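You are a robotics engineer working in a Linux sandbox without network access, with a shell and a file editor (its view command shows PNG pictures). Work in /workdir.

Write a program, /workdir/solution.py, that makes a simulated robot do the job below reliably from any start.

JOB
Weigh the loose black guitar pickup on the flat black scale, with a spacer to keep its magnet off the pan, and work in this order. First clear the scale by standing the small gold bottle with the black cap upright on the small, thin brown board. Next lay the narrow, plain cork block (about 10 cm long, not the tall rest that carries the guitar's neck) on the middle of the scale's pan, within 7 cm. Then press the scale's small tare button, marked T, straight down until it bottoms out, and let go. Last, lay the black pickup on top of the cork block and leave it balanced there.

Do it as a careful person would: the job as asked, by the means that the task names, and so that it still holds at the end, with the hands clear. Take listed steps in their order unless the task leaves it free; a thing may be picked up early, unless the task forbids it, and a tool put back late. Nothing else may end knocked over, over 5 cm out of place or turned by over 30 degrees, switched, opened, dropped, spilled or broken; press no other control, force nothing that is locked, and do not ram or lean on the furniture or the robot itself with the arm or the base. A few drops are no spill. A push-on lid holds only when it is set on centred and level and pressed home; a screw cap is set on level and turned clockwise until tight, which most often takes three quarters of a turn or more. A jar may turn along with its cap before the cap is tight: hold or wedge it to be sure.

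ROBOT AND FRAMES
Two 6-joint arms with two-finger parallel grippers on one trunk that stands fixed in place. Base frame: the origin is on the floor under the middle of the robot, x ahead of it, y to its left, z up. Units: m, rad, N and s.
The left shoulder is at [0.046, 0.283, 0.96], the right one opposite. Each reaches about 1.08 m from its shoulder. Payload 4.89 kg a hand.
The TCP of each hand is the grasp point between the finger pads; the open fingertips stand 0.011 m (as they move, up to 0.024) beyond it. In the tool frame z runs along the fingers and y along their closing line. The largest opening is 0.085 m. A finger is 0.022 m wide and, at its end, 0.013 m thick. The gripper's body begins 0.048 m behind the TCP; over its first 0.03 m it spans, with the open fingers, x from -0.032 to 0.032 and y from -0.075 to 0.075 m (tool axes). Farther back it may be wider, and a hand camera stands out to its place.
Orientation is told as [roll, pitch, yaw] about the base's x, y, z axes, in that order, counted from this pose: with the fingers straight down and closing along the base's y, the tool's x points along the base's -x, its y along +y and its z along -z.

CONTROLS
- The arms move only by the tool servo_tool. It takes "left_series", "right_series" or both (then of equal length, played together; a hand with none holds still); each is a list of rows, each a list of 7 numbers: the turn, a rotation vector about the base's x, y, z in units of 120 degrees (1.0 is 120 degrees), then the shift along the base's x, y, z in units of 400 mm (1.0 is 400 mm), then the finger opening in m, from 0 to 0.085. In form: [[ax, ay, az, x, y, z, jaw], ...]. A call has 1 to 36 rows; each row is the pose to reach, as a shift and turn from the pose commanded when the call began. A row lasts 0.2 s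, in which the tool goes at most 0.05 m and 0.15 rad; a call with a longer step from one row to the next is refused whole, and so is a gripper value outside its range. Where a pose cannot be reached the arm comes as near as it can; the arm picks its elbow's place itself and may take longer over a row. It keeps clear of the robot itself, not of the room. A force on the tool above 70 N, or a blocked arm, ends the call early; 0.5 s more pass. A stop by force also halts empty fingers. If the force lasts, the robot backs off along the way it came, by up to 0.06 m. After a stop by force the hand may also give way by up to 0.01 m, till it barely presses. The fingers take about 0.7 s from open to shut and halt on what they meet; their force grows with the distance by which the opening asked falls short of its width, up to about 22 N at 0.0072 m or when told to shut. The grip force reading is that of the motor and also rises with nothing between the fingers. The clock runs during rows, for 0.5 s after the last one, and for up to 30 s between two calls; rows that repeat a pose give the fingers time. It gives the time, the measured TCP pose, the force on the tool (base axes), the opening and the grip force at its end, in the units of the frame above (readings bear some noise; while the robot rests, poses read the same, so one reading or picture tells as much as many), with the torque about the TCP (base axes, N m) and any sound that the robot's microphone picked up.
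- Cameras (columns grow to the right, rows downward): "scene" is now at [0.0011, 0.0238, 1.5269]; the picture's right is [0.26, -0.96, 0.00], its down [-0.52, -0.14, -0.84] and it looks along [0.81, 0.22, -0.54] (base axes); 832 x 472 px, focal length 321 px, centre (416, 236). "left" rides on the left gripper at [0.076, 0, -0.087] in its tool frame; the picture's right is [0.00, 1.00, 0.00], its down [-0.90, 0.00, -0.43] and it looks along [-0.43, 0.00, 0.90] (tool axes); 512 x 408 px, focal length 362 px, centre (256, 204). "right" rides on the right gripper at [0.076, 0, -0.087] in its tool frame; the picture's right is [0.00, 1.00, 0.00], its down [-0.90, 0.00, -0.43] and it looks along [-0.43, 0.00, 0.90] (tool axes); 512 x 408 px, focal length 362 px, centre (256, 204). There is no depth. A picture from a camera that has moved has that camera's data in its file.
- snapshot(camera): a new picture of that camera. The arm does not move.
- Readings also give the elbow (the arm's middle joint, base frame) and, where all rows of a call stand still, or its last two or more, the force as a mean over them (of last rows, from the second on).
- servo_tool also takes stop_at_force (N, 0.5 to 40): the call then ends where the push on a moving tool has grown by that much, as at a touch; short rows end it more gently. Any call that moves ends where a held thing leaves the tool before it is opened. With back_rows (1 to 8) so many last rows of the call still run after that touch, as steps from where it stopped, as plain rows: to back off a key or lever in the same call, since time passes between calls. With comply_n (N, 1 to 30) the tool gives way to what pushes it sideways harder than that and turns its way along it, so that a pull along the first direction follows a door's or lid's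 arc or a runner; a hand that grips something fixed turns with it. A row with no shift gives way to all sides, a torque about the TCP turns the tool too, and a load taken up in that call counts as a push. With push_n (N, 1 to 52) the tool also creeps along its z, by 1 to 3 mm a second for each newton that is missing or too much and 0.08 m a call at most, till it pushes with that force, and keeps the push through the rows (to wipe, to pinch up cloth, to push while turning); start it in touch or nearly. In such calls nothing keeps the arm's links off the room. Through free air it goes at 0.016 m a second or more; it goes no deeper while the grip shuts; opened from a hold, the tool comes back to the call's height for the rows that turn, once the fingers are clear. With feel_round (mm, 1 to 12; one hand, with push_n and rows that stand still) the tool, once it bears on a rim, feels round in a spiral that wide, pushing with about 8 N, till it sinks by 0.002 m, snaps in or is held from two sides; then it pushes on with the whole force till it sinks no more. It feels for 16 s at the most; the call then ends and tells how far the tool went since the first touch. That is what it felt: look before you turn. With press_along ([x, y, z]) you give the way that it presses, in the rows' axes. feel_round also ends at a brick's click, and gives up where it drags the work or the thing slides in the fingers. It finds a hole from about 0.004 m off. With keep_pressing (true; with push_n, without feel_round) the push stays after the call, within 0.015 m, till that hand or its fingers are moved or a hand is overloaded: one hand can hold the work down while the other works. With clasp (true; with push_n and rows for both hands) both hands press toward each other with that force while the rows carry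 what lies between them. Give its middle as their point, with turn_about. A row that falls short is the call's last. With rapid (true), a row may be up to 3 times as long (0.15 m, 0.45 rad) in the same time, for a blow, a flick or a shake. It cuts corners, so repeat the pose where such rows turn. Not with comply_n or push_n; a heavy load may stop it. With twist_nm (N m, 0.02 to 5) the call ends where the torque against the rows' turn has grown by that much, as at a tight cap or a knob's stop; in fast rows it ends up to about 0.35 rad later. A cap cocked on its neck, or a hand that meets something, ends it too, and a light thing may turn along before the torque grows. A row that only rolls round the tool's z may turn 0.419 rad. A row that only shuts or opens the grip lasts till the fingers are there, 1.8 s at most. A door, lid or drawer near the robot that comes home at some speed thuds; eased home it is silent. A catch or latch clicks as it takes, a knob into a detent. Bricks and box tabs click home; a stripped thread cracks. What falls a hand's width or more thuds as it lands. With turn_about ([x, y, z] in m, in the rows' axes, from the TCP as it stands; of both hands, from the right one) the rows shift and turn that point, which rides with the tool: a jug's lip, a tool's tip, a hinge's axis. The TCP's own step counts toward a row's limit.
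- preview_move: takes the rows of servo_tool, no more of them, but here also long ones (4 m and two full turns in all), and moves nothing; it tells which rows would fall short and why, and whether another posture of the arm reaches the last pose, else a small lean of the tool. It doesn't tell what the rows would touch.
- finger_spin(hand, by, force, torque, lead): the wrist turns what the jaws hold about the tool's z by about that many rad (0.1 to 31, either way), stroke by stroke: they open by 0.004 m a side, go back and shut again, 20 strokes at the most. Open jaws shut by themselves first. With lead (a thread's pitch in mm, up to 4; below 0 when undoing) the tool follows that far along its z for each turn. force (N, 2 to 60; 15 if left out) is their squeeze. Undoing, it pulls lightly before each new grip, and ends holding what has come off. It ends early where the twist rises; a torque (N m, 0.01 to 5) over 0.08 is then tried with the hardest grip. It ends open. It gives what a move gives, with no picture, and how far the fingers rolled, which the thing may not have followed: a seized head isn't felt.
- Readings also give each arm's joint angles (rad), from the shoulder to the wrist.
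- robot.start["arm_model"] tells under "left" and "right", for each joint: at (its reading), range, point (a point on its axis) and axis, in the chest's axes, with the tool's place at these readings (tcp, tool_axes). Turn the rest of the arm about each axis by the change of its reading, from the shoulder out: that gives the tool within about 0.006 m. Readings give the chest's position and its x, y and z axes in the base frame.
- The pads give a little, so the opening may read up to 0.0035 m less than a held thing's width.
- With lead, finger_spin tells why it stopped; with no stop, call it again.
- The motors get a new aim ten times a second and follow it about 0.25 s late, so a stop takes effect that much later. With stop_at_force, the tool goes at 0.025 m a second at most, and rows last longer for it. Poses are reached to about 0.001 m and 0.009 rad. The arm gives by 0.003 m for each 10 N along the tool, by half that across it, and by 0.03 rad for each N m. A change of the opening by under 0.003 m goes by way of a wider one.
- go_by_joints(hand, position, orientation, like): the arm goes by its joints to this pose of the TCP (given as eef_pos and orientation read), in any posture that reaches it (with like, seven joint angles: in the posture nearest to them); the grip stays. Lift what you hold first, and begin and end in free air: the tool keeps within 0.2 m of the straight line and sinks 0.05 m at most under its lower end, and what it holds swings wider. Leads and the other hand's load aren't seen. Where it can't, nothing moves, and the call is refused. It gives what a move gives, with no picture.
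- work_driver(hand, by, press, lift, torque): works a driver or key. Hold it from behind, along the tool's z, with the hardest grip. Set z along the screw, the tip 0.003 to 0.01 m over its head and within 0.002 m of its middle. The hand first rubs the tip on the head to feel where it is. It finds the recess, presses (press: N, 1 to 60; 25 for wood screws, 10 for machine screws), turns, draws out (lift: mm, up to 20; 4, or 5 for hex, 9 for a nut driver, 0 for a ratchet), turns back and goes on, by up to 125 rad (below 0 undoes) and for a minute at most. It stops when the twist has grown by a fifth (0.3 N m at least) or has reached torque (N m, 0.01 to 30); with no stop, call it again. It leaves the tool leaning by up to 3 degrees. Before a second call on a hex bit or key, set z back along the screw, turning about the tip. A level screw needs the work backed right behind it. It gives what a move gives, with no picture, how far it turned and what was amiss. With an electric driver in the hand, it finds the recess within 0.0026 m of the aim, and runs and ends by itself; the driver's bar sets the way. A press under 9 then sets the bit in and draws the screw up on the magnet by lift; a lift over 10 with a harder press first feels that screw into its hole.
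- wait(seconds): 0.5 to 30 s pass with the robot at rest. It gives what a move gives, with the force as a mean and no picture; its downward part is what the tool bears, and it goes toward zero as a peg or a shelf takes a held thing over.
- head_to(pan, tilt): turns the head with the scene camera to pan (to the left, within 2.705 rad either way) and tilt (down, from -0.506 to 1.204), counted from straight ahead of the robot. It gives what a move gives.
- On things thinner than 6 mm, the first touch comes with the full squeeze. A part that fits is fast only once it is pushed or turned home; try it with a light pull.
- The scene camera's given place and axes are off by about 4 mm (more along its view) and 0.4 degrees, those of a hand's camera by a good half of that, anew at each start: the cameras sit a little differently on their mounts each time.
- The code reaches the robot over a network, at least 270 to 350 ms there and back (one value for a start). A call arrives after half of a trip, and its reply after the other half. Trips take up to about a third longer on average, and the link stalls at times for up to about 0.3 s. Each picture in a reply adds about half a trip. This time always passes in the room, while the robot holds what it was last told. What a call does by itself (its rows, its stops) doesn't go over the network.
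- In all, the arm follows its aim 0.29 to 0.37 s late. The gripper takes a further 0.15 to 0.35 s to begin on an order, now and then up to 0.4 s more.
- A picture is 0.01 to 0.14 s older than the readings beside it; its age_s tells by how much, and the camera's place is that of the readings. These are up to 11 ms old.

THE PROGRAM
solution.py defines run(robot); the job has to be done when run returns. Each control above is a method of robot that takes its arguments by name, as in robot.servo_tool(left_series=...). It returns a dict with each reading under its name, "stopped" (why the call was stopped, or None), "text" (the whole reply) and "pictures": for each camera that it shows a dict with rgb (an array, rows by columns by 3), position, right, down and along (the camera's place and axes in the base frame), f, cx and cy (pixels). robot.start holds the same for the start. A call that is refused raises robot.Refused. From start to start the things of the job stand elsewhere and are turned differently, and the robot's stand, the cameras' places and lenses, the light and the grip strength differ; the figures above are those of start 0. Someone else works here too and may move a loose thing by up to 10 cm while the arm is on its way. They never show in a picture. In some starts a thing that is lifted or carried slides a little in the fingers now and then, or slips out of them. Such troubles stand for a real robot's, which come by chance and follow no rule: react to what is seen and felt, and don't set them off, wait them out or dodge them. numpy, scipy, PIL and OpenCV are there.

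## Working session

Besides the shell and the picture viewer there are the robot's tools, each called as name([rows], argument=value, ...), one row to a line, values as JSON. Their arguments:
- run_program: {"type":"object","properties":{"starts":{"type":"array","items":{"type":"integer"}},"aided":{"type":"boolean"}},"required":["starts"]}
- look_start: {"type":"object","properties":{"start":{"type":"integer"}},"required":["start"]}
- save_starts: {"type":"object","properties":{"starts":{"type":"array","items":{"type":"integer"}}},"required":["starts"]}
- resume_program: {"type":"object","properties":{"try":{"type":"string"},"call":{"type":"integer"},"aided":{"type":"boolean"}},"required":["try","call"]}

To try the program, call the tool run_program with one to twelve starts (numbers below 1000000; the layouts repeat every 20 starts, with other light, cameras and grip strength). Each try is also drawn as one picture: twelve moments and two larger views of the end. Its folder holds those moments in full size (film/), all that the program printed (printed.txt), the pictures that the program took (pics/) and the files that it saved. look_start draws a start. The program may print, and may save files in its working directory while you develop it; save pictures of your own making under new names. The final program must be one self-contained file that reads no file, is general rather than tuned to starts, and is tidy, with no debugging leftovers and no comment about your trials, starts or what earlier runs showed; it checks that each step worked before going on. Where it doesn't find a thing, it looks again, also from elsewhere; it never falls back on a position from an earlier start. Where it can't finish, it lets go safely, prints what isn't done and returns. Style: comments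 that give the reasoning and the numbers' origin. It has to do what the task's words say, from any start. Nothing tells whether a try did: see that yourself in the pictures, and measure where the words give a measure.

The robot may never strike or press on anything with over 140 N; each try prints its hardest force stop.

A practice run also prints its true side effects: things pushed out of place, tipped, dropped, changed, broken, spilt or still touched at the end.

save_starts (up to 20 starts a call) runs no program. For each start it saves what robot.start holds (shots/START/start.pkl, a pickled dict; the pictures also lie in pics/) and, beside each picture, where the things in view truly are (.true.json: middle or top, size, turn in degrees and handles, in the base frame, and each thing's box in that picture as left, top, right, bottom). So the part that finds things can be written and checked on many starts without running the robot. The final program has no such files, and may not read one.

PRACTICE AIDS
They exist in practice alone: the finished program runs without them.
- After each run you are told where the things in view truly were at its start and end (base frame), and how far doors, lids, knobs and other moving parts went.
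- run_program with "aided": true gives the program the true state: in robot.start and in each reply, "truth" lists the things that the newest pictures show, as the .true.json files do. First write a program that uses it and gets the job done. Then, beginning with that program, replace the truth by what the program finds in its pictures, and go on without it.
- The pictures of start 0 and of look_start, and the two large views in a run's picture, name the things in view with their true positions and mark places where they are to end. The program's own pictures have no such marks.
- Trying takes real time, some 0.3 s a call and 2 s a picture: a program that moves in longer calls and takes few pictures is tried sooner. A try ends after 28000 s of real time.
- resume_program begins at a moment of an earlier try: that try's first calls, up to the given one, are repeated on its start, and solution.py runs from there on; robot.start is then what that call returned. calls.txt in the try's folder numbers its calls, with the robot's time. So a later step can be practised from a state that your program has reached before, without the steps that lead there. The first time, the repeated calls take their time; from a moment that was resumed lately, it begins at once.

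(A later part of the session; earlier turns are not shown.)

View /workdir/dev/m1.png

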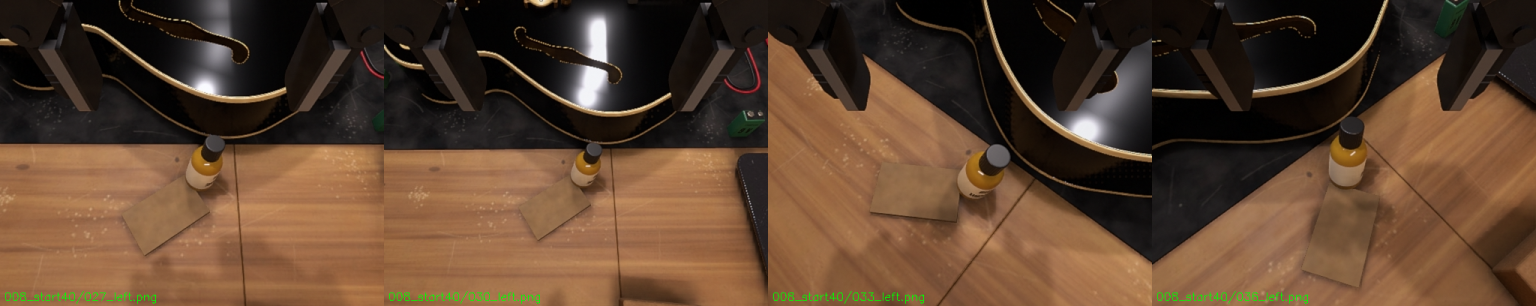

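```bash
cd /workdir; awk '/TARE True/{f=1} f' runs/008_start44/log.txt | cut -c1-260
```

```text
TARE True
  #74 bring/look_at/travel r 172.8 10 [ 0.682 -0.378  1.062] [0. 0. 0.] w 0.0852 [ 0.6 -2.1  1.8] F1/-0  
    see #75 pickup(0.704 -0.375 0.870 y24 t0 s0.80 v1.0 e2) MISSING []
GRASP pickup right [ 0.704 -0.375  0.887] [24.  0.] 0.07 0.2 to [ 0.778 -0.043  0.916]
  #76 transfer/grasp/travel r 176.2 7 [ 0.705 -0.375  0.92 ] [ 0. -0. 24.] w 0.0702 [ 1.1  0.7 -0.3] F1/1  
    see #77 pickup(0.703 -0.376 0.870 y24 t0 s0.83 v1.0 e2)
  #78 bring/transfer/grasp r 179.3 5 [ 0.704 -0.377  0.888] [ 0. -0. 25.] w 0.0702 [ 0.8 -0.9  0.6] F1/0  
  #79 transfer/grasp/fingers r 181.9 2 [ 0.704 -0.376  0.887] [-0. -0. 25.] w 0.041 [ 0.7 -0.4  0. ] F1/0  
  grasped True
FORCED DROP pickup [ 0.73  -0.13   0.916] -84
FORCED DROP pickup [ 0.773 -0.158  0.927] 59
  #80 bring/transfer/carry r 185.8 14 [ 0.775 -0.158  0.954] [ 0. -0. 60.] w 0.041 [ 1.9 -1.1  0.3] F1/-0  
  #87 bring/transfer/set_down r 198.4 5 [ 0.773 -0.159  1.152] [ 0. -0. 60.] w 0.0 [-1.3  0.3 -0.8] F1/1  
  #88 bring/look_at/travel r 201.4 10 [ 0.752 -0.159  1.06 ] [0. 0. 0.] w 0.0852 [-0.7  0.7  0. ] F1/0  
      truth pickup [ 0.769 -0.157  0.883] -138.0 18
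    see #89 cork(0.778 -0.042 0.897 y90 t0 s0.80 v1.0 e1) scale(0.759 -0.048 0.869 y-0 t0 s0.60 v0.6 e2) pickup(0.771 -0.158 0.870 y38 t0 s0.63 v1.0 e13!!) MISSING []
  #90 bring/look_at/travel r 204.1 2 [ 0.75  -0.156  1.06 ] [0. 0. 0.] w 0.0852 [-0.1  1.5 -0.2] F1/0  
    see #91 pickup(0.770 -0.158 0.870 y39 t0 s0.63 v1.0 e13!!) cork(0.778 -0.042 0.897 y89 t0 s0.80 v1.0 e1) scale(0.759 -0.048 0.869 y-0 t0 s0.60 v0.5 e2) MISSING []
NUDGE pickup(0.770 -0.158 0.870 y39 t0 s0.63 v1.0 e13!!)
  #92 bring/nudge/travel r 208.2 5 [ 0.771 -0.156  0.942] [-0. -0. 10.] w 0.0852 [ 0.5  1.3 -0.6] F1/-0  
  #93 bring/nudge/fingers r 210.3 2 [ 0.771 -0.156  0.943] [-0. -0. 10.] w 0.0 [ 0.5  1.4 -0.4] F0/0  
  #94 bring/nudge r 212.6 10 [ 0.771 -0.157  0.919] [ 0.  0. 10.] w 0.0 [ 0.5  0.5 26.2] F1/1 stopped in row 6 (right hand): the force on the tool changed by as much as  
  #95 bring/nudge r 215.9 14 [ 0.77  -0.206  0.906] [ 0.  0. 10.] w 0.0016 [ -0.9  11.2 -13.4] F1/-0 stopped in row 13 (right hand): the force on the tool passed its limit at 7 
  #96 bring/nudge r 218.0 5 [ 0.77  -0.206  0.968] [ 0.  0. 10.] w 0.0001 [0.3 0.3 2.1] F1/0  
  #97 bring/look_at/travel r 219.8 4 [ 0.748 -0.218  1.063] [0. 0. 0.] w 0.0853 [-0.7 -0.5  2.6] F1/-0  
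      truth pickup [ 0.769 -0.177  0.87 ] -140.0 0
    see #98 cork(0.778 -0.042 0.897 y92 t0 s0.67 v0.7 e2) scale(0.759 -0.048 0.869 y-0 t0 s0.60 v0.5 e2) pickup(0.769 -0.176 0.870 y40 t0 s0.74 v1.0 e1) MISSING []
  #99 bring/look_at/travel r 223.0 3 [ 0.747 -0.176  1.062] [ 0. -0.  0.] w 0.0853 [-0.6  0.2  2.5] F0/-0  
    see #100 pickup(0.768 -0.176 0.870 y41 t0 s0.78 v1.0 e2) cork(0.778 -0.042 0.897 y90 t0 s0.80 v1.0 e1) scale(0.759 -0.048 0.869 y-0 t0 s0.60 v0.4 e2) MISSING []
GRASP pickup right [ 0.753 -0.189  0.887] [41.  0.] 0.07 0.81 to [ 0.778 -0.042  0.916]
  #101 transfer/grasp/travel r 227.2 10 [ 0.754 -0.189  0.922] [-0.  0. 41.] w 0.0704 [1.8 0.3 2. ] F1/0  
    see #102 pickup(0.769 -0.177 0.870 y40 t0 s0.82 v1.0 e1)
  #103 bring/transfer/grasp r 230.4 5 [ 0.754 -0.19   0.89 ] [ 0. -0. 40.] w 0.0704 [0.7 0.5 2.6] F0/-0  
  #104 transfer/grasp/fingers r 233.1 2 [ 0.754 -0.19   0.89 ] [ 0. -0. 40.] w 0.0408 [0.6 0.5 2.8] F1/0  
  grasped True
  #105 bring/transfer/carry r 235.5 9 [ 0.786 -0.169  0.948] [-0.  0. 55.] w 0.0 [-21.7 -15.9 -12.6] F1/-0 stopped in row 8 (right hand): the held thing left the tool; the commanded  
NATURAL DROP pickup
  #106 bring/transfer/set_down r 237.5 5 [ 0.786 -0.17   1.018] [-0.  0. 55.] w 0.0 [-0.1 -0.3 -0.3] F1/1  
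  #107 bring/look_at/travel r 240.2 9 [ 0.776 -0.154  1.06 ] [0. 0. 0.] w 0.0851 [-0.6 -0.3  0.5] F1/1  
      truth pickup [ 0.772 -0.177  0.87 ] -139.0 0
    see #108 cork(0.778 -0.042 0.897 y90 t0 s0.78 v1.0 e1) scale(0.760 -0.048 0.869 y-0 t0 s0.62 v0.6 e2) pickup(0.772 -0.175 0.870 y41 t0 s0.82 v1.0 e2) MISSING []
  #109 bring/look_at/travel r 243.2 2 [ 0.751 -0.175  1.06 ] [ 0. -0.  0.] w 0.0851 [0.5 0.1 0.2] F1/0  
    see #110 pickup(0.772 -0.174 0.870 y41 t0 s0.78 v1.0 e2) cork(0.778 -0.042 0.897 y90 t0 s0.82 v1.0 e1) scale(0.760 -0.048 0.869 y-0 t0 s0.62 v0.4 e2) MISSING []
GRASP pickup right [ 0.757 -0.188  0.887] [41.  0.] 0.07 0.84 to [ 0.778 -0.042  0.916]
  #111 transfer/grasp/travel r 247.4 10 [ 0.758 -0.187  0.919] [-0.  0. 41.] w 0.0704 [ 1.   0.6 -1. ] F1/0  
    see #112 pickup(0.772 -0.177 0.870 y40 t0 s0.82 v1.0 e1)
  #113 bring/transfer/grasp r 250.4 5 [ 0.758 -0.189  0.887] [-0.  0. 40.] w 0.0704 [ 0.6  1.2 -0.4] F0/-0  
  #114 transfer/grasp/fingers r 253.0 2 [ 0.758 -0.189  0.887] [ 0.  0. 40.] w 0.0415 [ 0.6  1.2 -0.3] F0/0  
  grasped True
  #115 bring/transfer/carry r 256.3 9 [ 0.811 -0.151  0.958] [ 0. -0. 71.] w 0.0002 [ 0.9 -1.4 -0.2] F1/-0 stopped in row 9 (right hand): the held thing left the tool; the commanded  
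NATURAL DROP pickup
  #116 bring/transfer/set_down r 258.2 5 [ 0.811 -0.151  1.028] [ 0. -0. 71.] w 0.0002 [-0.3 -0.1  0.1] F1/1  
  #117 bring/look_at/travel r 261.4 11 [ 0.797 -0.133  1.061] [-1.  0.  0.] w 0.0853 [0.5 0.3 0.8] F1/-0  
      truth pickup [ 0.797 -0.159  0.883] -130.0 17
    see #118 cork(0.777 -0.042 0.897 y91 t0 s0.80 v1.0 e2) scale(0.766 -0.049 0.869 y-1 t0 s0.56 v0.7 e7) pickup(0.796 -0.157 0.882 y46 t13 s0.64 v1.0 e7) MISSING []
  #119 bring/look_at/travel r 265.1 2 [ 0.774 -0.157  1.06 ] [ 0. -0.  0.] w 0.0853 [ 0.2 -0.   0.2] F1/-1  
    see #120 pickup(0.796 -0.157 0.882 y47 t13 s0.66 v1.0 e7) cork(0.778 -0.042 0.897 y90 t0 s0.78 v1.0 e1) scale(0.760 -0.048 0.869 y-1 t0 s0.59 v0.5 e2) MISSING []
GRASP pickup right [ 0.796 -0.157  0.904] [47.  0.] 0.07 0.54 to [ 0.778 -0.042  0.916]
  #121 transfer/grasp/travel r 269.4 10 [ 0.794 -0.159  0.944] [ 0.  0. 47.] w 0.0707 [-1.1 -1.9 -0.9] F0/0  
    see #122 pickup(0.796 -0.158 0.882 y49 t13 s0.75 v1.0 e7)
  #123 bring/transfer/grasp r 272.8 6 [ 0.796 -0.157  0.905] [-0.  0. 49.] w 0.0707 [-0.3  1.   0.3] F1/0  
  #124 transfer/grasp/fingers r 274.8 2 [ 0.796 -0.158  0.905] [-0.  0. 49.] w 0.0407 [-0.2  0.8  0.5] F1/-0  
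  grasped True
  #125 bring/transfer/carry r 278.1 7 [ 0.825 -0.119  0.96 ] [ 0.  6. 75.] w 0.0407 [0.3 1.6 0.4] F2/-2  
      truth pickup [ 0.825 -0.122  0.937] -106.0 14
    see #126 cork(0.778 -0.042 0.897 y90 t0 s0.78 v0.1 e1)
  #127 bring/transfer/carry r 281.6 9 [ 0.777 -0.038  0.974] [-0. 10. 90.] w 0.0407 [-0.8 -0.3  0.1] F1/-1  
  #128 bring/transfer/set_down r 283.7 16 [ 0.777 -0.038  0.954] [-0. 10. 90.] w 0.0407 [-0.4 -0.4 66.9] F1/-0 stopped in row 6 (right hand): the force on the tool changed by as much as  
  #129 transfer/set_down/fingers r 285.5 2 [ 0.777 -0.038  0.954] [-0. 10. 90.] w 0.0468 [ 0.  -0.1  0. ] F1/-0  
  #130 transfer/set_down/fingers r 287.3 2 [ 0.776 -0.038  0.954] [-0. 10. 90.] w 0.0647 [-1.1  0.1 -0.1] F2/1  
  #131 bring/transfer/set_down r 289.3 5 [ 0.775 -0.038  1.024] [ 0. 10. 90.] w 0.0647 [-0.7 -0.2  0.5] F1/0  
  #132 bring/look_at/travel r 293.1 14 [ 0.756 -0.042  1.059] [-0. -0.  0.] w 0.0848 [-0.1  0.5 -0.6] F1/0  
      truth pickup [ 0.778 -0.042  0.926] -91.0 0
    see #133 pickup(0.774 -0.042 0.929 y88 t8 s0.66 v1.0 e5) cork(0.778 -0.042 0.897 y90 t0 s0.78 v0.3 e1) scale(0.760 -0.049 0.869 y0 t0 s0.79 v0.7 e1) MISSING []
  #134 bring/look_at/travel r 295.2 2 [ 0.754 -0.042  1.06 ] [-0. -0.  0.] w 0.0848 [ 0.4  0.2 -0.1] F1/-0  
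    see #135 pickup(0.775 -0.042 0.929 y89 t8 s0.63 v1.0 e4) cork(0.778 -0.042 0.897 y90 t0 s0.78 v0.3 e1) scale(0.759 -0.049 0.869 y-0 t0 s0.78 v0.8 e1) MISSING []
GRASP pickup right [ 0.775 -0.042  0.946] [89.  0.] 0.07 0.31 to [ 0.778 -0.042  0.916]
  #136 transfer/grasp/travel r 301.1 14 [ 0.776 -0.043  0.982] [ 0.  0. 89.] w 0.0699 [ 0.8 -0.4  0.7] F0/-0  
    see #137 pickup(0.776 -0.045 0.929 y91 t8 s0.73 v1.0 e5)
  #138 bring/transfer/grasp r 304.5 6 [ 0.777 -0.046  0.947] [ 0.  0. 90.] w 0.0699 [ 1.3 -0.2  0.8] F1/1  
  #139 transfer/grasp/fingers r 307.1 2 [ 0.777 -0.046  0.947] [ 0.  0. 90.] w 0.0409 [ 1.4 -0.2  1. ] F1/0  
  grasped True
    see #140 cork(0.778 -0.042 0.897 y90 t0 s0.78 v0.0 e1)
  #141 bring/transfer/carry r 309.4 3 [ 0.779 -0.042  0.963] [ 0.  0. 90.] w 0.0409 [ 0.5 -0.   0.2] F1/-0  
  #142 bring/transfer/set_down r 311.3 15 [ 0.778 -0.042  0.947] [-0.  0. 90.] w 0.0409 [-0.4 -0.1 64.2] F0/0 stopped in row 5 (right hand): the force on the tool changed by as much as  
  #143 transfer/set_down/fingers r 313.1 2 [ 0.778 -0.042  0.947] [-0.  0. 90.] w 0.0478 [0.  0.  0.1] F1/-0  
  #144 transfer/set_down/fingers r 314.8 2 [ 0.778 -0.042  0.947] [-0.  0. 90.] w 0.0654 [0. 0. 0.] F1/-0  
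  #145 bring/transfer/set_down r 316.7 5 [ 0.779 -0.042  1.016] [ 0.  0. 90.] w 0.0654 [ 0.7  0.1 -0.6] F1/0  
  #146 bring/look_at/travel r 320.5 14 [ 0.758 -0.042  1.06 ] [0. 0. 0.] w 0.0853 [ 1.3 -0.1  0.4] F1/-0  
      truth pickup [ 0.779 -0.039  0.926] -91.0 0
    see #147 pickup(0.776 -0.039 0.929 y89 t8 s0.67 v1.0 e5) cork(0.778 -0.042 0.897 y90 t0 s0.78 v0.3 e1) scale(0.758 -0.049 0.869 y0 t0 s0.72 v0.7 e2) MISSING []
  #148 bring/look_at/travel r 322.6 2 [ 0.756 -0.038  1.06 ] [-0. -0. -0.] w 0.0853 [1.5 0.7 0. ] F0/0  
    see #149 pickup(0.776 -0.038 0.929 y89 t8 s0.64 v1.0 e5) cork(0.778 -0.042 0.897 y90 t0 s0.78 v0.3 e1) scale(0.760 -0.049 0.869 y0 t0 s0.78 v0.7 e1) MISSING []
GRASP pickup right [ 0.776 -0.038  0.946] [89.  0.] 0.07 0.3 to [ 0.778 -0.042  0.916]
  #150 transfer/grasp/travel r 327.4 14 [ 0.777 -0.038  0.982] [ 0.  0. 89.] w 0.0702 [ 0.9  0.3 -0.1] F1/-0  
    see #151 pickup(0.778 -0.042 0.929 y90 t8 s0.72 v1.0 e4)
  #152 bring/transfer/grasp r 330.9 6 [ 0.779 -0.042  0.946] [ 0.  0. 89.] w 0.0702 [ 0.7 -0.2 -0. ] F1/0  
  #153 transfer/grasp/fingers r 333.5 2 [ 0.779 -0.042  0.946] [ 0.  0. 89.] w 0.0405 [ 0.7 -0.2  0.2] F1/-0  
  grasped True
    see #154 cork(0.778 -0.042 0.897 y90 t0 s0.78 v0.0 e1)
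  #155 bring/transfer/carry r 335.7 3 [ 0.779 -0.042  0.962] [-0. -1. 90.] w 0.0405 [ 0.7 -0.2  0.5] F1/-1  
  #156 bring/transfer/set_down r 337.6 15 [ 0.779 -0.042  0.947] [ 0. -0. 90.] w 0.0405 [ 0.2  0.1 64.6] F1/1 stopped in row 5 (right hand): the force on the tool changed by as much as  
  #157 transfer/set_down/fingers r 339.2 2 [ 0.779 -0.042  0.947] [ 0. -0. 90.] w 0.0464 [ 0.  -0.1  0.1] F1/-0  
  #158 transfer/set_down/fingers r 340.9 2 [ 0.779 -0.042  0.947] [ 0. -0. 90.] w 0.0644 [ 0.  -0.1  0.1] F1/0  
  #159 bring/transfer/set_down r 343.0 5 [ 0.78  -0.043  1.016] [ 0. -0. 90.] w 0.0644 [ 1.  -0.4 -1. ] F1/-0  
  #160 bring/look_at/travel r 346.8 14 [ 0.758 -0.042  1.06 ] [-0.  0.  0.] w 0.0852 [0.2 0.2 0.5] F1/1  
    see #161 pickup(0.778 -0.039 0.926 y90 t0 s0.64 v1.0 e2) cork(0.778 -0.042 0.897 y90 t0 s0.78 v0.3 e1) scale(0.760 -0.049 0.869 y0 t0 s0.77 v0.7 e1) MISSING []
  #162 use/park/travel r 352.1 15 [ 0.5   -0.5    1.151] [ 0. -0.  0.] w 0.0852 [-0.1 -0.   0.6] F1/-1  
  #163 look_at/travel l 354.6 7 [0.698 0.497 1.058] [-0.  0.  0.] w 0.0854 [-1.1 -0.4 -1.5] F1/0  
    see #164 bottle(0.720 0.500 0.902 y-1 t0 s0.45 v1.0 e1) board(0.720 0.500 0.863 y14 t0 s0.51 v0.7 e1) MISSING []
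  #165 clear_hands/park/travel l 358.7 7 [0.499 0.501 1.15 ] [-0.  0.  0.] w 0.0854 [-0.6  0.8  0.3] F2/-1  
END [] strip 0.6420000000000002 0.8880000000000005 cpu 36
```

```bash
cd /workdir; awk '/TARE True/{f=1} f' runs/008_start46/log.txt | grep -v "need/look_at" | cut -c1-260
```

```text
TARE True
  #77 use/park/travel l 181.7 17 [0.503 0.499 1.146] [ 0. -0.  0.] w 0.0849 [ 2.9 -1.1 -4. ] F1/0  
  #78 bring/look_at/travel r 184.0 7 [ 0.69  -0.416  1.059] [-0.  0.  0.] w 0.0853 [-0.9 -1.5 -1. ] F0/0  
    see #79 pickup(0.711 -0.415 0.870 y143 t0 s0.78 v1.0 e3) MISSING []
GRASP pickup right [ 0.711 -0.415  0.887] [-37.   0.] 0.07 0.19 to [ 0.771 -0.101  0.916]
  #80 transfer/grasp/travel r 188.0 9 [ 0.712 -0.418  0.921] [  0.  -0. -37.] w 0.0707 [ 1.1 -3.3  1.2] F1/-1  
    see #81 pickup(0.712 -0.414 0.870 y144 t0 s0.84 v1.0 e2)
  #82 bring/transfer/grasp r 191.1 5 [ 0.712 -0.416  0.887] [ -0.   0. -36.] w 0.0707 [-0.2 -2.2 -0.3] F1/-0  
  #83 transfer/grasp/fingers r 193.7 2 [ 0.712 -0.416  0.887] [ -0.  -0. -36.] w 0.0411 [-0.2 -2.3  0. ] F1/1  
  grasped True
FORCED DROP pickup [ 0.771 -0.193  0.914] 61
FORCED DROP pickup [ 0.781 -0.127  0.939] 71
  #84 bring/transfer/carry r 199.1 21 [ 0.784 -0.127  0.964] [ 0. -0. 71.] w 0.0411 [ 2.8 -1.1 -2. ] F2/-2  
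  #91 bring/transfer/set_down r 211.1 5 [ 0.777 -0.129  1.165] [ 0. -0. 71.] w 0.0 [-0.9 -0.4  1.4] F1/1  
  #92 bring/look_at/travel r 214.2 11 [ 0.76  -0.13   1.058] [0. 0. 0.] w 0.085 [-1.6 -0.6 -2.1] F1/-0  
      truth pickup [ 0.783 -0.125  0.924] 71.0 0
    see #93 scale(0.756 -0.099 0.869 y-0 t0 s0.66 v0.8 e4) MISSING ['cork', 'pickup']
    see #95 scale(0.761 -0.099 0.869 y-0 t0 s0.78 v1.0 e1) MISSING ['cork', 'pickup']
    see #97 scale(0.758 -0.100 0.869 y0 t0 s0.76 v0.8 e2) pickup(0.776 -0.130 0.899 y-107 t98 s0.46 v1.0 e26!!) MISSING ['cork']
    see #99 scale(0.760 -0.099 0.869 y-0 t0 s0.73 v0.8 e1) MISSING ['cork', 'pickup']
    see #101 scale(0.759 -0.097 0.869 y0 t0 s0.80 v1.0 e3) MISSING ['cork', 'pickup']
    see #103 scale(0.760 -0.098 0.869 y1 t0 s0.74 v1.0 e2) MISSING ['cork', 'pickup']
    see #105 scale(0.756 -0.099 0.869 y0 t0 s0.57 v0.5 e4) MISSING ['cork', 'pickup']
  #106 use/park/travel r 250.4 8 [ 0.498 -0.5    1.148] [-0.  0.  0.] w 0.085 [-1.6 -0.5 -1.7] F1/-0  
    see #108 board(0.817 0.501 0.863 y10 t0 s0.58 v0.5 e1) scale(0.756 -0.099 0.869 y0 t0 s0.54 v0.5 e4) MISSING ['cork', 'pickup']
  #109 use/park/travel l 259.4 11 [0.498 0.499 1.148] [-0. -0.  0.] w 0.0849 [-2.2 -1.  -1.8] F1/0  
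    see #111  MISSING ['cork', 'pickup']
  #112 use/park/travel r 266.4 8 [ 0.497 -0.498  1.15 ] [ 0. -0.  0.] w 0.085 [-2.8  2.4  0.2] F1/-1  
    see #114 bottle(0.819 0.501 0.902 y10 t0 s0.46 v1.0 e1) board(0.816 0.501 0.863 y11 t0 s0.61 v0.7 e0) MISSING ['cork', 'pickup']
    see #116 bottle(0.819 0.501 0.902 y-7 t0 s0.39 v1.0 e2) board(0.815 0.502 0.863 y14 t0 s0.56 v0.8 e2) MISSING ['cork', 'pickup']
    see #118 scale(0.761 -0.100 0.869 y0 t0 s0.73 v0.9 e1) MISSING ['cork', 'pickup']
    see #120 scale(0.761 -0.100 0.869 y0 t0 s0.73 v0.4 e1) MISSING ['cork', 'pickup']
  #121 use/park/travel l 294.6 14 [0.499 0.5   1.149] [-0. -0.  0.] w 0.0849 [-1.2 -0.3 -1. ] F0/0  
    see #123 scale(0.761 -0.100 0.869 y0 t0 s0.73 v0.5 e1) MISSING ['cork', 'pickup']
  #124 use/park/travel r 303.7 10 [ 0.5   -0.502  1.147] [ 0. -0.  0.] w 0.085 [ 0.1 -1.6 -3.1] F1/-0  
    see #126 board(0.815 0.502 0.863 y14 t0 s0.56 v0.4 e2) MISSING ['cork', 'pickup']
  #127 use/park/travel l 311.8 10 [0.501 0.502 1.15 ] [-0.  0.  0.] w 0.0849 [ 1.4  2.2 -0.5] F0/-0  
    see #129  MISSING ['cork', 'pickup']
  #130 use/park/travel r 319.6 9 [ 0.5   -0.498  1.15 ] [-0.  0.  0.] w 0.085 [-0.2  2.4 -0.2] F1/-0  
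    see #132 bottle(0.819 0.501 0.902 y-1 t0 s0.48 v1.0 e1) board(0.816 0.502 0.863 y15 t0 s0.57 v0.7 e3) MISSING ['cork', 'pickup']
    see #134 bottle(0.819 0.501 0.902 y-1 t0 s0.48 v0.2 e1) board(0.816 0.502 0.863 y13 t0 s0.54 v0.6 e1) MISSING ['cork', 'pickup']
    see #136 cork(0.770 -0.102 0.897 y89 t0 s0.36 v1.0 e5) scale(0.761 -0.100 0.869 y-0 t0 s0.74 v1.0 e1) pickup(0.780 -0.124 0.926 y70 t0 s0.61 v1.0 e4) MISSING []
  #137 bring/look_at/travel l 337.6 3 [ 0.717 -0.085  1.058] [ 0.  0. -0.] w 0.0849 [-0.4  0.4 -2.1] F0/-0  
    see #138 pickup(0.781 -0.124 0.926 y70 t0 s0.58 v1.0 e3) cork(0.772 -0.100 0.897 y90 t0 s0.67 v0.7 e3) scale(0.760 -0.100 0.869 y-0 t0 s0.77 v0.9 e1) MISSING []
GRASP pickup right [ 0.781 -0.124  0.943] [70.  0.] 0.07 0.27 to [ 0.772 -0.3    0.86 ]
  #139 use/park/travel l 343.7 17 [0.5   0.496 1.152] [-0. -0.  0.] w 0.0849 [ 0.2 -4.2  1.5] F0/0  
  #140 transfer/grasp/travel r 347.7 15 [ 0.778 -0.128  0.975] [ 0.  0. 70.] w 0.07 [-3.4 -3.3 -0.9] F0/-0  
    see #141 pickup(0.780 -0.128 0.926 y72 t0 s0.66 v1.0 e4)
  #142 lay_aside/transfer/grasp r 350.8 5 [ 0.779 -0.131  0.943] [ 0.  0. 72.] w 0.07 [-1.1 -2.4  0.2] F1/-1  
  #143 transfer/grasp/fingers r 352.8 2 [ 0.779 -0.131  0.943] [ 0. -0. 72.] w 0.0409 [-1.  -2.4  0.4] F3/3  
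  grasped True
  #144 lay_aside/transfer/carry r 357.0 16 [ 0.77  -0.302  0.901] [ 0. -0. 70.] w 0.0409 [-1.1 -0.1 -2.3] F1/-1  
  #145 lay_aside/transfer/set_down r 358.8 5 [ 0.77  -0.302  0.89 ] [ 0. -0. 70.] w 0.0409 [-0.2  0.2 10.1] F2/2 stopped in row 4 (right hand): the force on the tool changed by as much as  
  #146 transfer/set_down/fingers r 360.6 2 [ 0.77  -0.301  0.89 ] [ 0. -0. 70.] w 0.0468 [-0.2  0.9  0. ] F1/1  
  #147 transfer/set_down/fingers r 362.3 2 [ 0.77  -0.301  0.89 ] [ 0. -0. 70.] w 0.0649 [-0.2  0.9  0. ] F0/0  
  #148 lay_aside/transfer/set_down r 364.3 5 [ 0.768 -0.302  0.961] [ 0. -0. 70.] w 0.0649 [-1.7 -0.1  1.8] F1/-0  
ASIDE True
  #149 tare/look_at/travel r 367.6 12 [ 0.748 -0.302  1.06 ] [-0. -0.  0.] w 0.0851 [-1.2 -1.9  0.4] F1/0  
      truth pickup [ 0.771 -0.295  0.87 ] 70.0 0
    see #150 pickup(0.769 -0.294 0.870 y70 t0 s0.86 v1.0 e2) cork(0.772 -0.100 0.897 y90 t0 s0.67 v0.4 e3) scale(0.760 -0.100 0.869 y-0 t0 s0.77 v0.5 e1) MISSING []
TARE False
  #151 tare/look_at/travel r 370.9 7 [ 0.698 -0.1    1.06 ] [0. 0. 0.] w 0.0851 [ 1.4  0.  -0.5] F1/-0  
    see #152 pickup(0.769 -0.294 0.870 y73 t0 s0.71 v0.8 e2) cork(0.770 -0.100 0.897 y91 t0 s0.84 v1.0 e4) scale(0.759 -0.099 0.869 y0 t0 s0.73 v1.0 e2) MISSING []
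  #153 tare/travel r 373.8 5 [ 0.672 -0.156  0.943] [ 0. -0.  0.] w 0.0851 [-1.9 -1.4 -1.4] F1/0  
  #154 tare/fingers r 376.2 2 [ 0.672 -0.156  0.943] [ 0. -0.  0.] w 0.0 [-1.9 -1.5 -1.3] F1/-0  
  #155 tare r 379.6 13 [ 0.672 -0.155  0.903] [ 0. -0.  0.] w 0.0 [-1.7 -0.7  7.2] F2/2 stopped in row 13 (right hand): the force on the tool changed by as much as ['heard: click']
  #156 tare r 381.7 6 [ 0.672 -0.155  0.902] [ 0. -0.  0.] w 0.0 [ 0.   0.2 -1.4] F24/24  
  #157 tare r 383.4 4 [ 0.673 -0.156  0.944] [0. 0. 0.] w 0.0 [-0.3 -1.5 -0.5] F1/0  
  #158 tare/look_at/travel r 385.4 5 [ 0.694 -0.096  1.061] [-0. -0.  0.] w 0.0855 [-1.2  3.   1.4] F1/-0  
    see #159 pickup(0.769 -0.294 0.870 y72 t0 s0.70 v0.7 e3) cork(0.770 -0.100 0.897 y91 t0 s0.84 v1.0 e4) scale(0.760 -0.099 0.869 y-0 t0 s0.72 v1.0 e1) MISSING []
TARE True
  #160 bring/look_at/travel r 388.7 7 [ 0.748 -0.295  1.062] [ 0.  0. -0.] w 0.0855 [ 0.6 -1.7  2.2] F1/-0  
    see #161 pickup(0.769 -0.294 0.870 y70 t0 s0.84 v1.0 e2) cork(0.770 -0.100 0.897 y91 t0 s0.84 v0.5 e4) scale(0.760 -0.099 0.869 y-0 t0 s0.72 v0.5 e1) MISSING []
GRASP pickup right [ 0.769 -0.294  0.887] [70.  0.] 0.07 0.31 to [ 0.77  -0.1    0.916]
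  #162 transfer/grasp/travel r 393.4 13 [ 0.773 -0.296  0.925] [ 0. -0. 71.] w 0.0699 [ 3.9 -1.9  5.1] F1/0  
    see #163 pickup(0.770 -0.298 0.870 y71 t0 s0.84 v1.0 e3)
  #164 bring/transfer/grasp r 396.7 6 [ 0.771 -0.298  0.89 ] [-0.  0. 71.] w 0.0699 [0.7 0.6 2.7] F1/-0  
  #165 transfer/grasp/fingers r 399.3 2 [ 0.771 -0.298  0.89 ] [-0.  0. 71.] w 0.0406 [0.7 0.6 2.7] F0/0  
  grasped True
  #166 bring/transfer/carry r 402.1 9 [ 0.771 -0.218  0.962] [-0. -0. 87.] w 0.0406 [1.1 0.7 1.3] F1/-1  
      truth pickup [ 0.771 -0.216  0.943] 87.0 1
    see #167 cork(0.770 -0.100 0.897 y91 t0 s0.84 v0.0 e4)
  #168 bring/transfer/carry r 405.4 9 [ 0.77  -0.098  0.971] [ 0.  0. 92.] w 0.0406 [-0.2  1.4  2. ] F1/-1  
  #169 bring/transfer/set_down r 407.8 16 [ 0.77  -0.098  0.944] [-0.  0. 92.] w 0.0406 [ 0.7  0.5 61.7] F2/2 stopped in row 7 (right hand): the force on the tool changed by as much as  
  #170 transfer/set_down/fingers r 409.3 2 [ 0.77  -0.098  0.944] [-0.  0. 92.] w 0.0469 [0. 0. 0.] F1/-0  
  #171 transfer/set_down/fingers r 411.1 2 [ 0.77  -0.098  0.944] [-0.  0. 92.] w 0.065 [0. 0. 0.] F1/-0  
  #172 bring/transfer/set_down r 413.1 5 [ 0.771 -0.099  1.013] [-0.  0. 92.] w 0.065 [ 0.4 -1.6 -0.3] F1/1  
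  #173 bring/look_at/travel r 416.8 14 [ 0.748 -0.099  1.06 ] [ 0.  0. -0.] w 0.0851 [-0.7 -0.8  0.2] F1/1  
      truth pickup [ 0.77  -0.096  0.924] 91.0 0
    see #174 pickup(0.768 -0.096 0.926 y94 t0 s0.59 v1.0 e3) cork(0.770 -0.100 0.897 y91 t0 s0.84 v0.3 e4) scale(0.758 -0.099 0.869 y0 t0 s0.75 v0.8 e3) MISSING []
  #175 use/park/travel r 421.9 13 [ 0.499 -0.5    1.151] [-0.  0. -0.] w 0.0851 [-0.9 -0.1  1.2] F1/-0  
  #176 look_at/travel l 424.7 9 [0.797 0.495 1.058] [-0.  0.  0.] w 0.0849 [-1.  -5.3 -1.7] F1/0  
    see #177 bottle(0.819 0.501 0.902 y-3 t0 s0.47 v1.0 e1) board(0.817 0.501 0.863 y11 t0 s0.57 v0.7 e1) MISSING []
  #178 clear_hands/park/travel l 428.6 9 [0.497 0.494 1.151] [ 0. -0. -0.] w 0.0849 [-3.3 -6.2  0.6] F2/-2  
END [] strip 0.6420000000000002 0.8860000000000005 cpu 73
```

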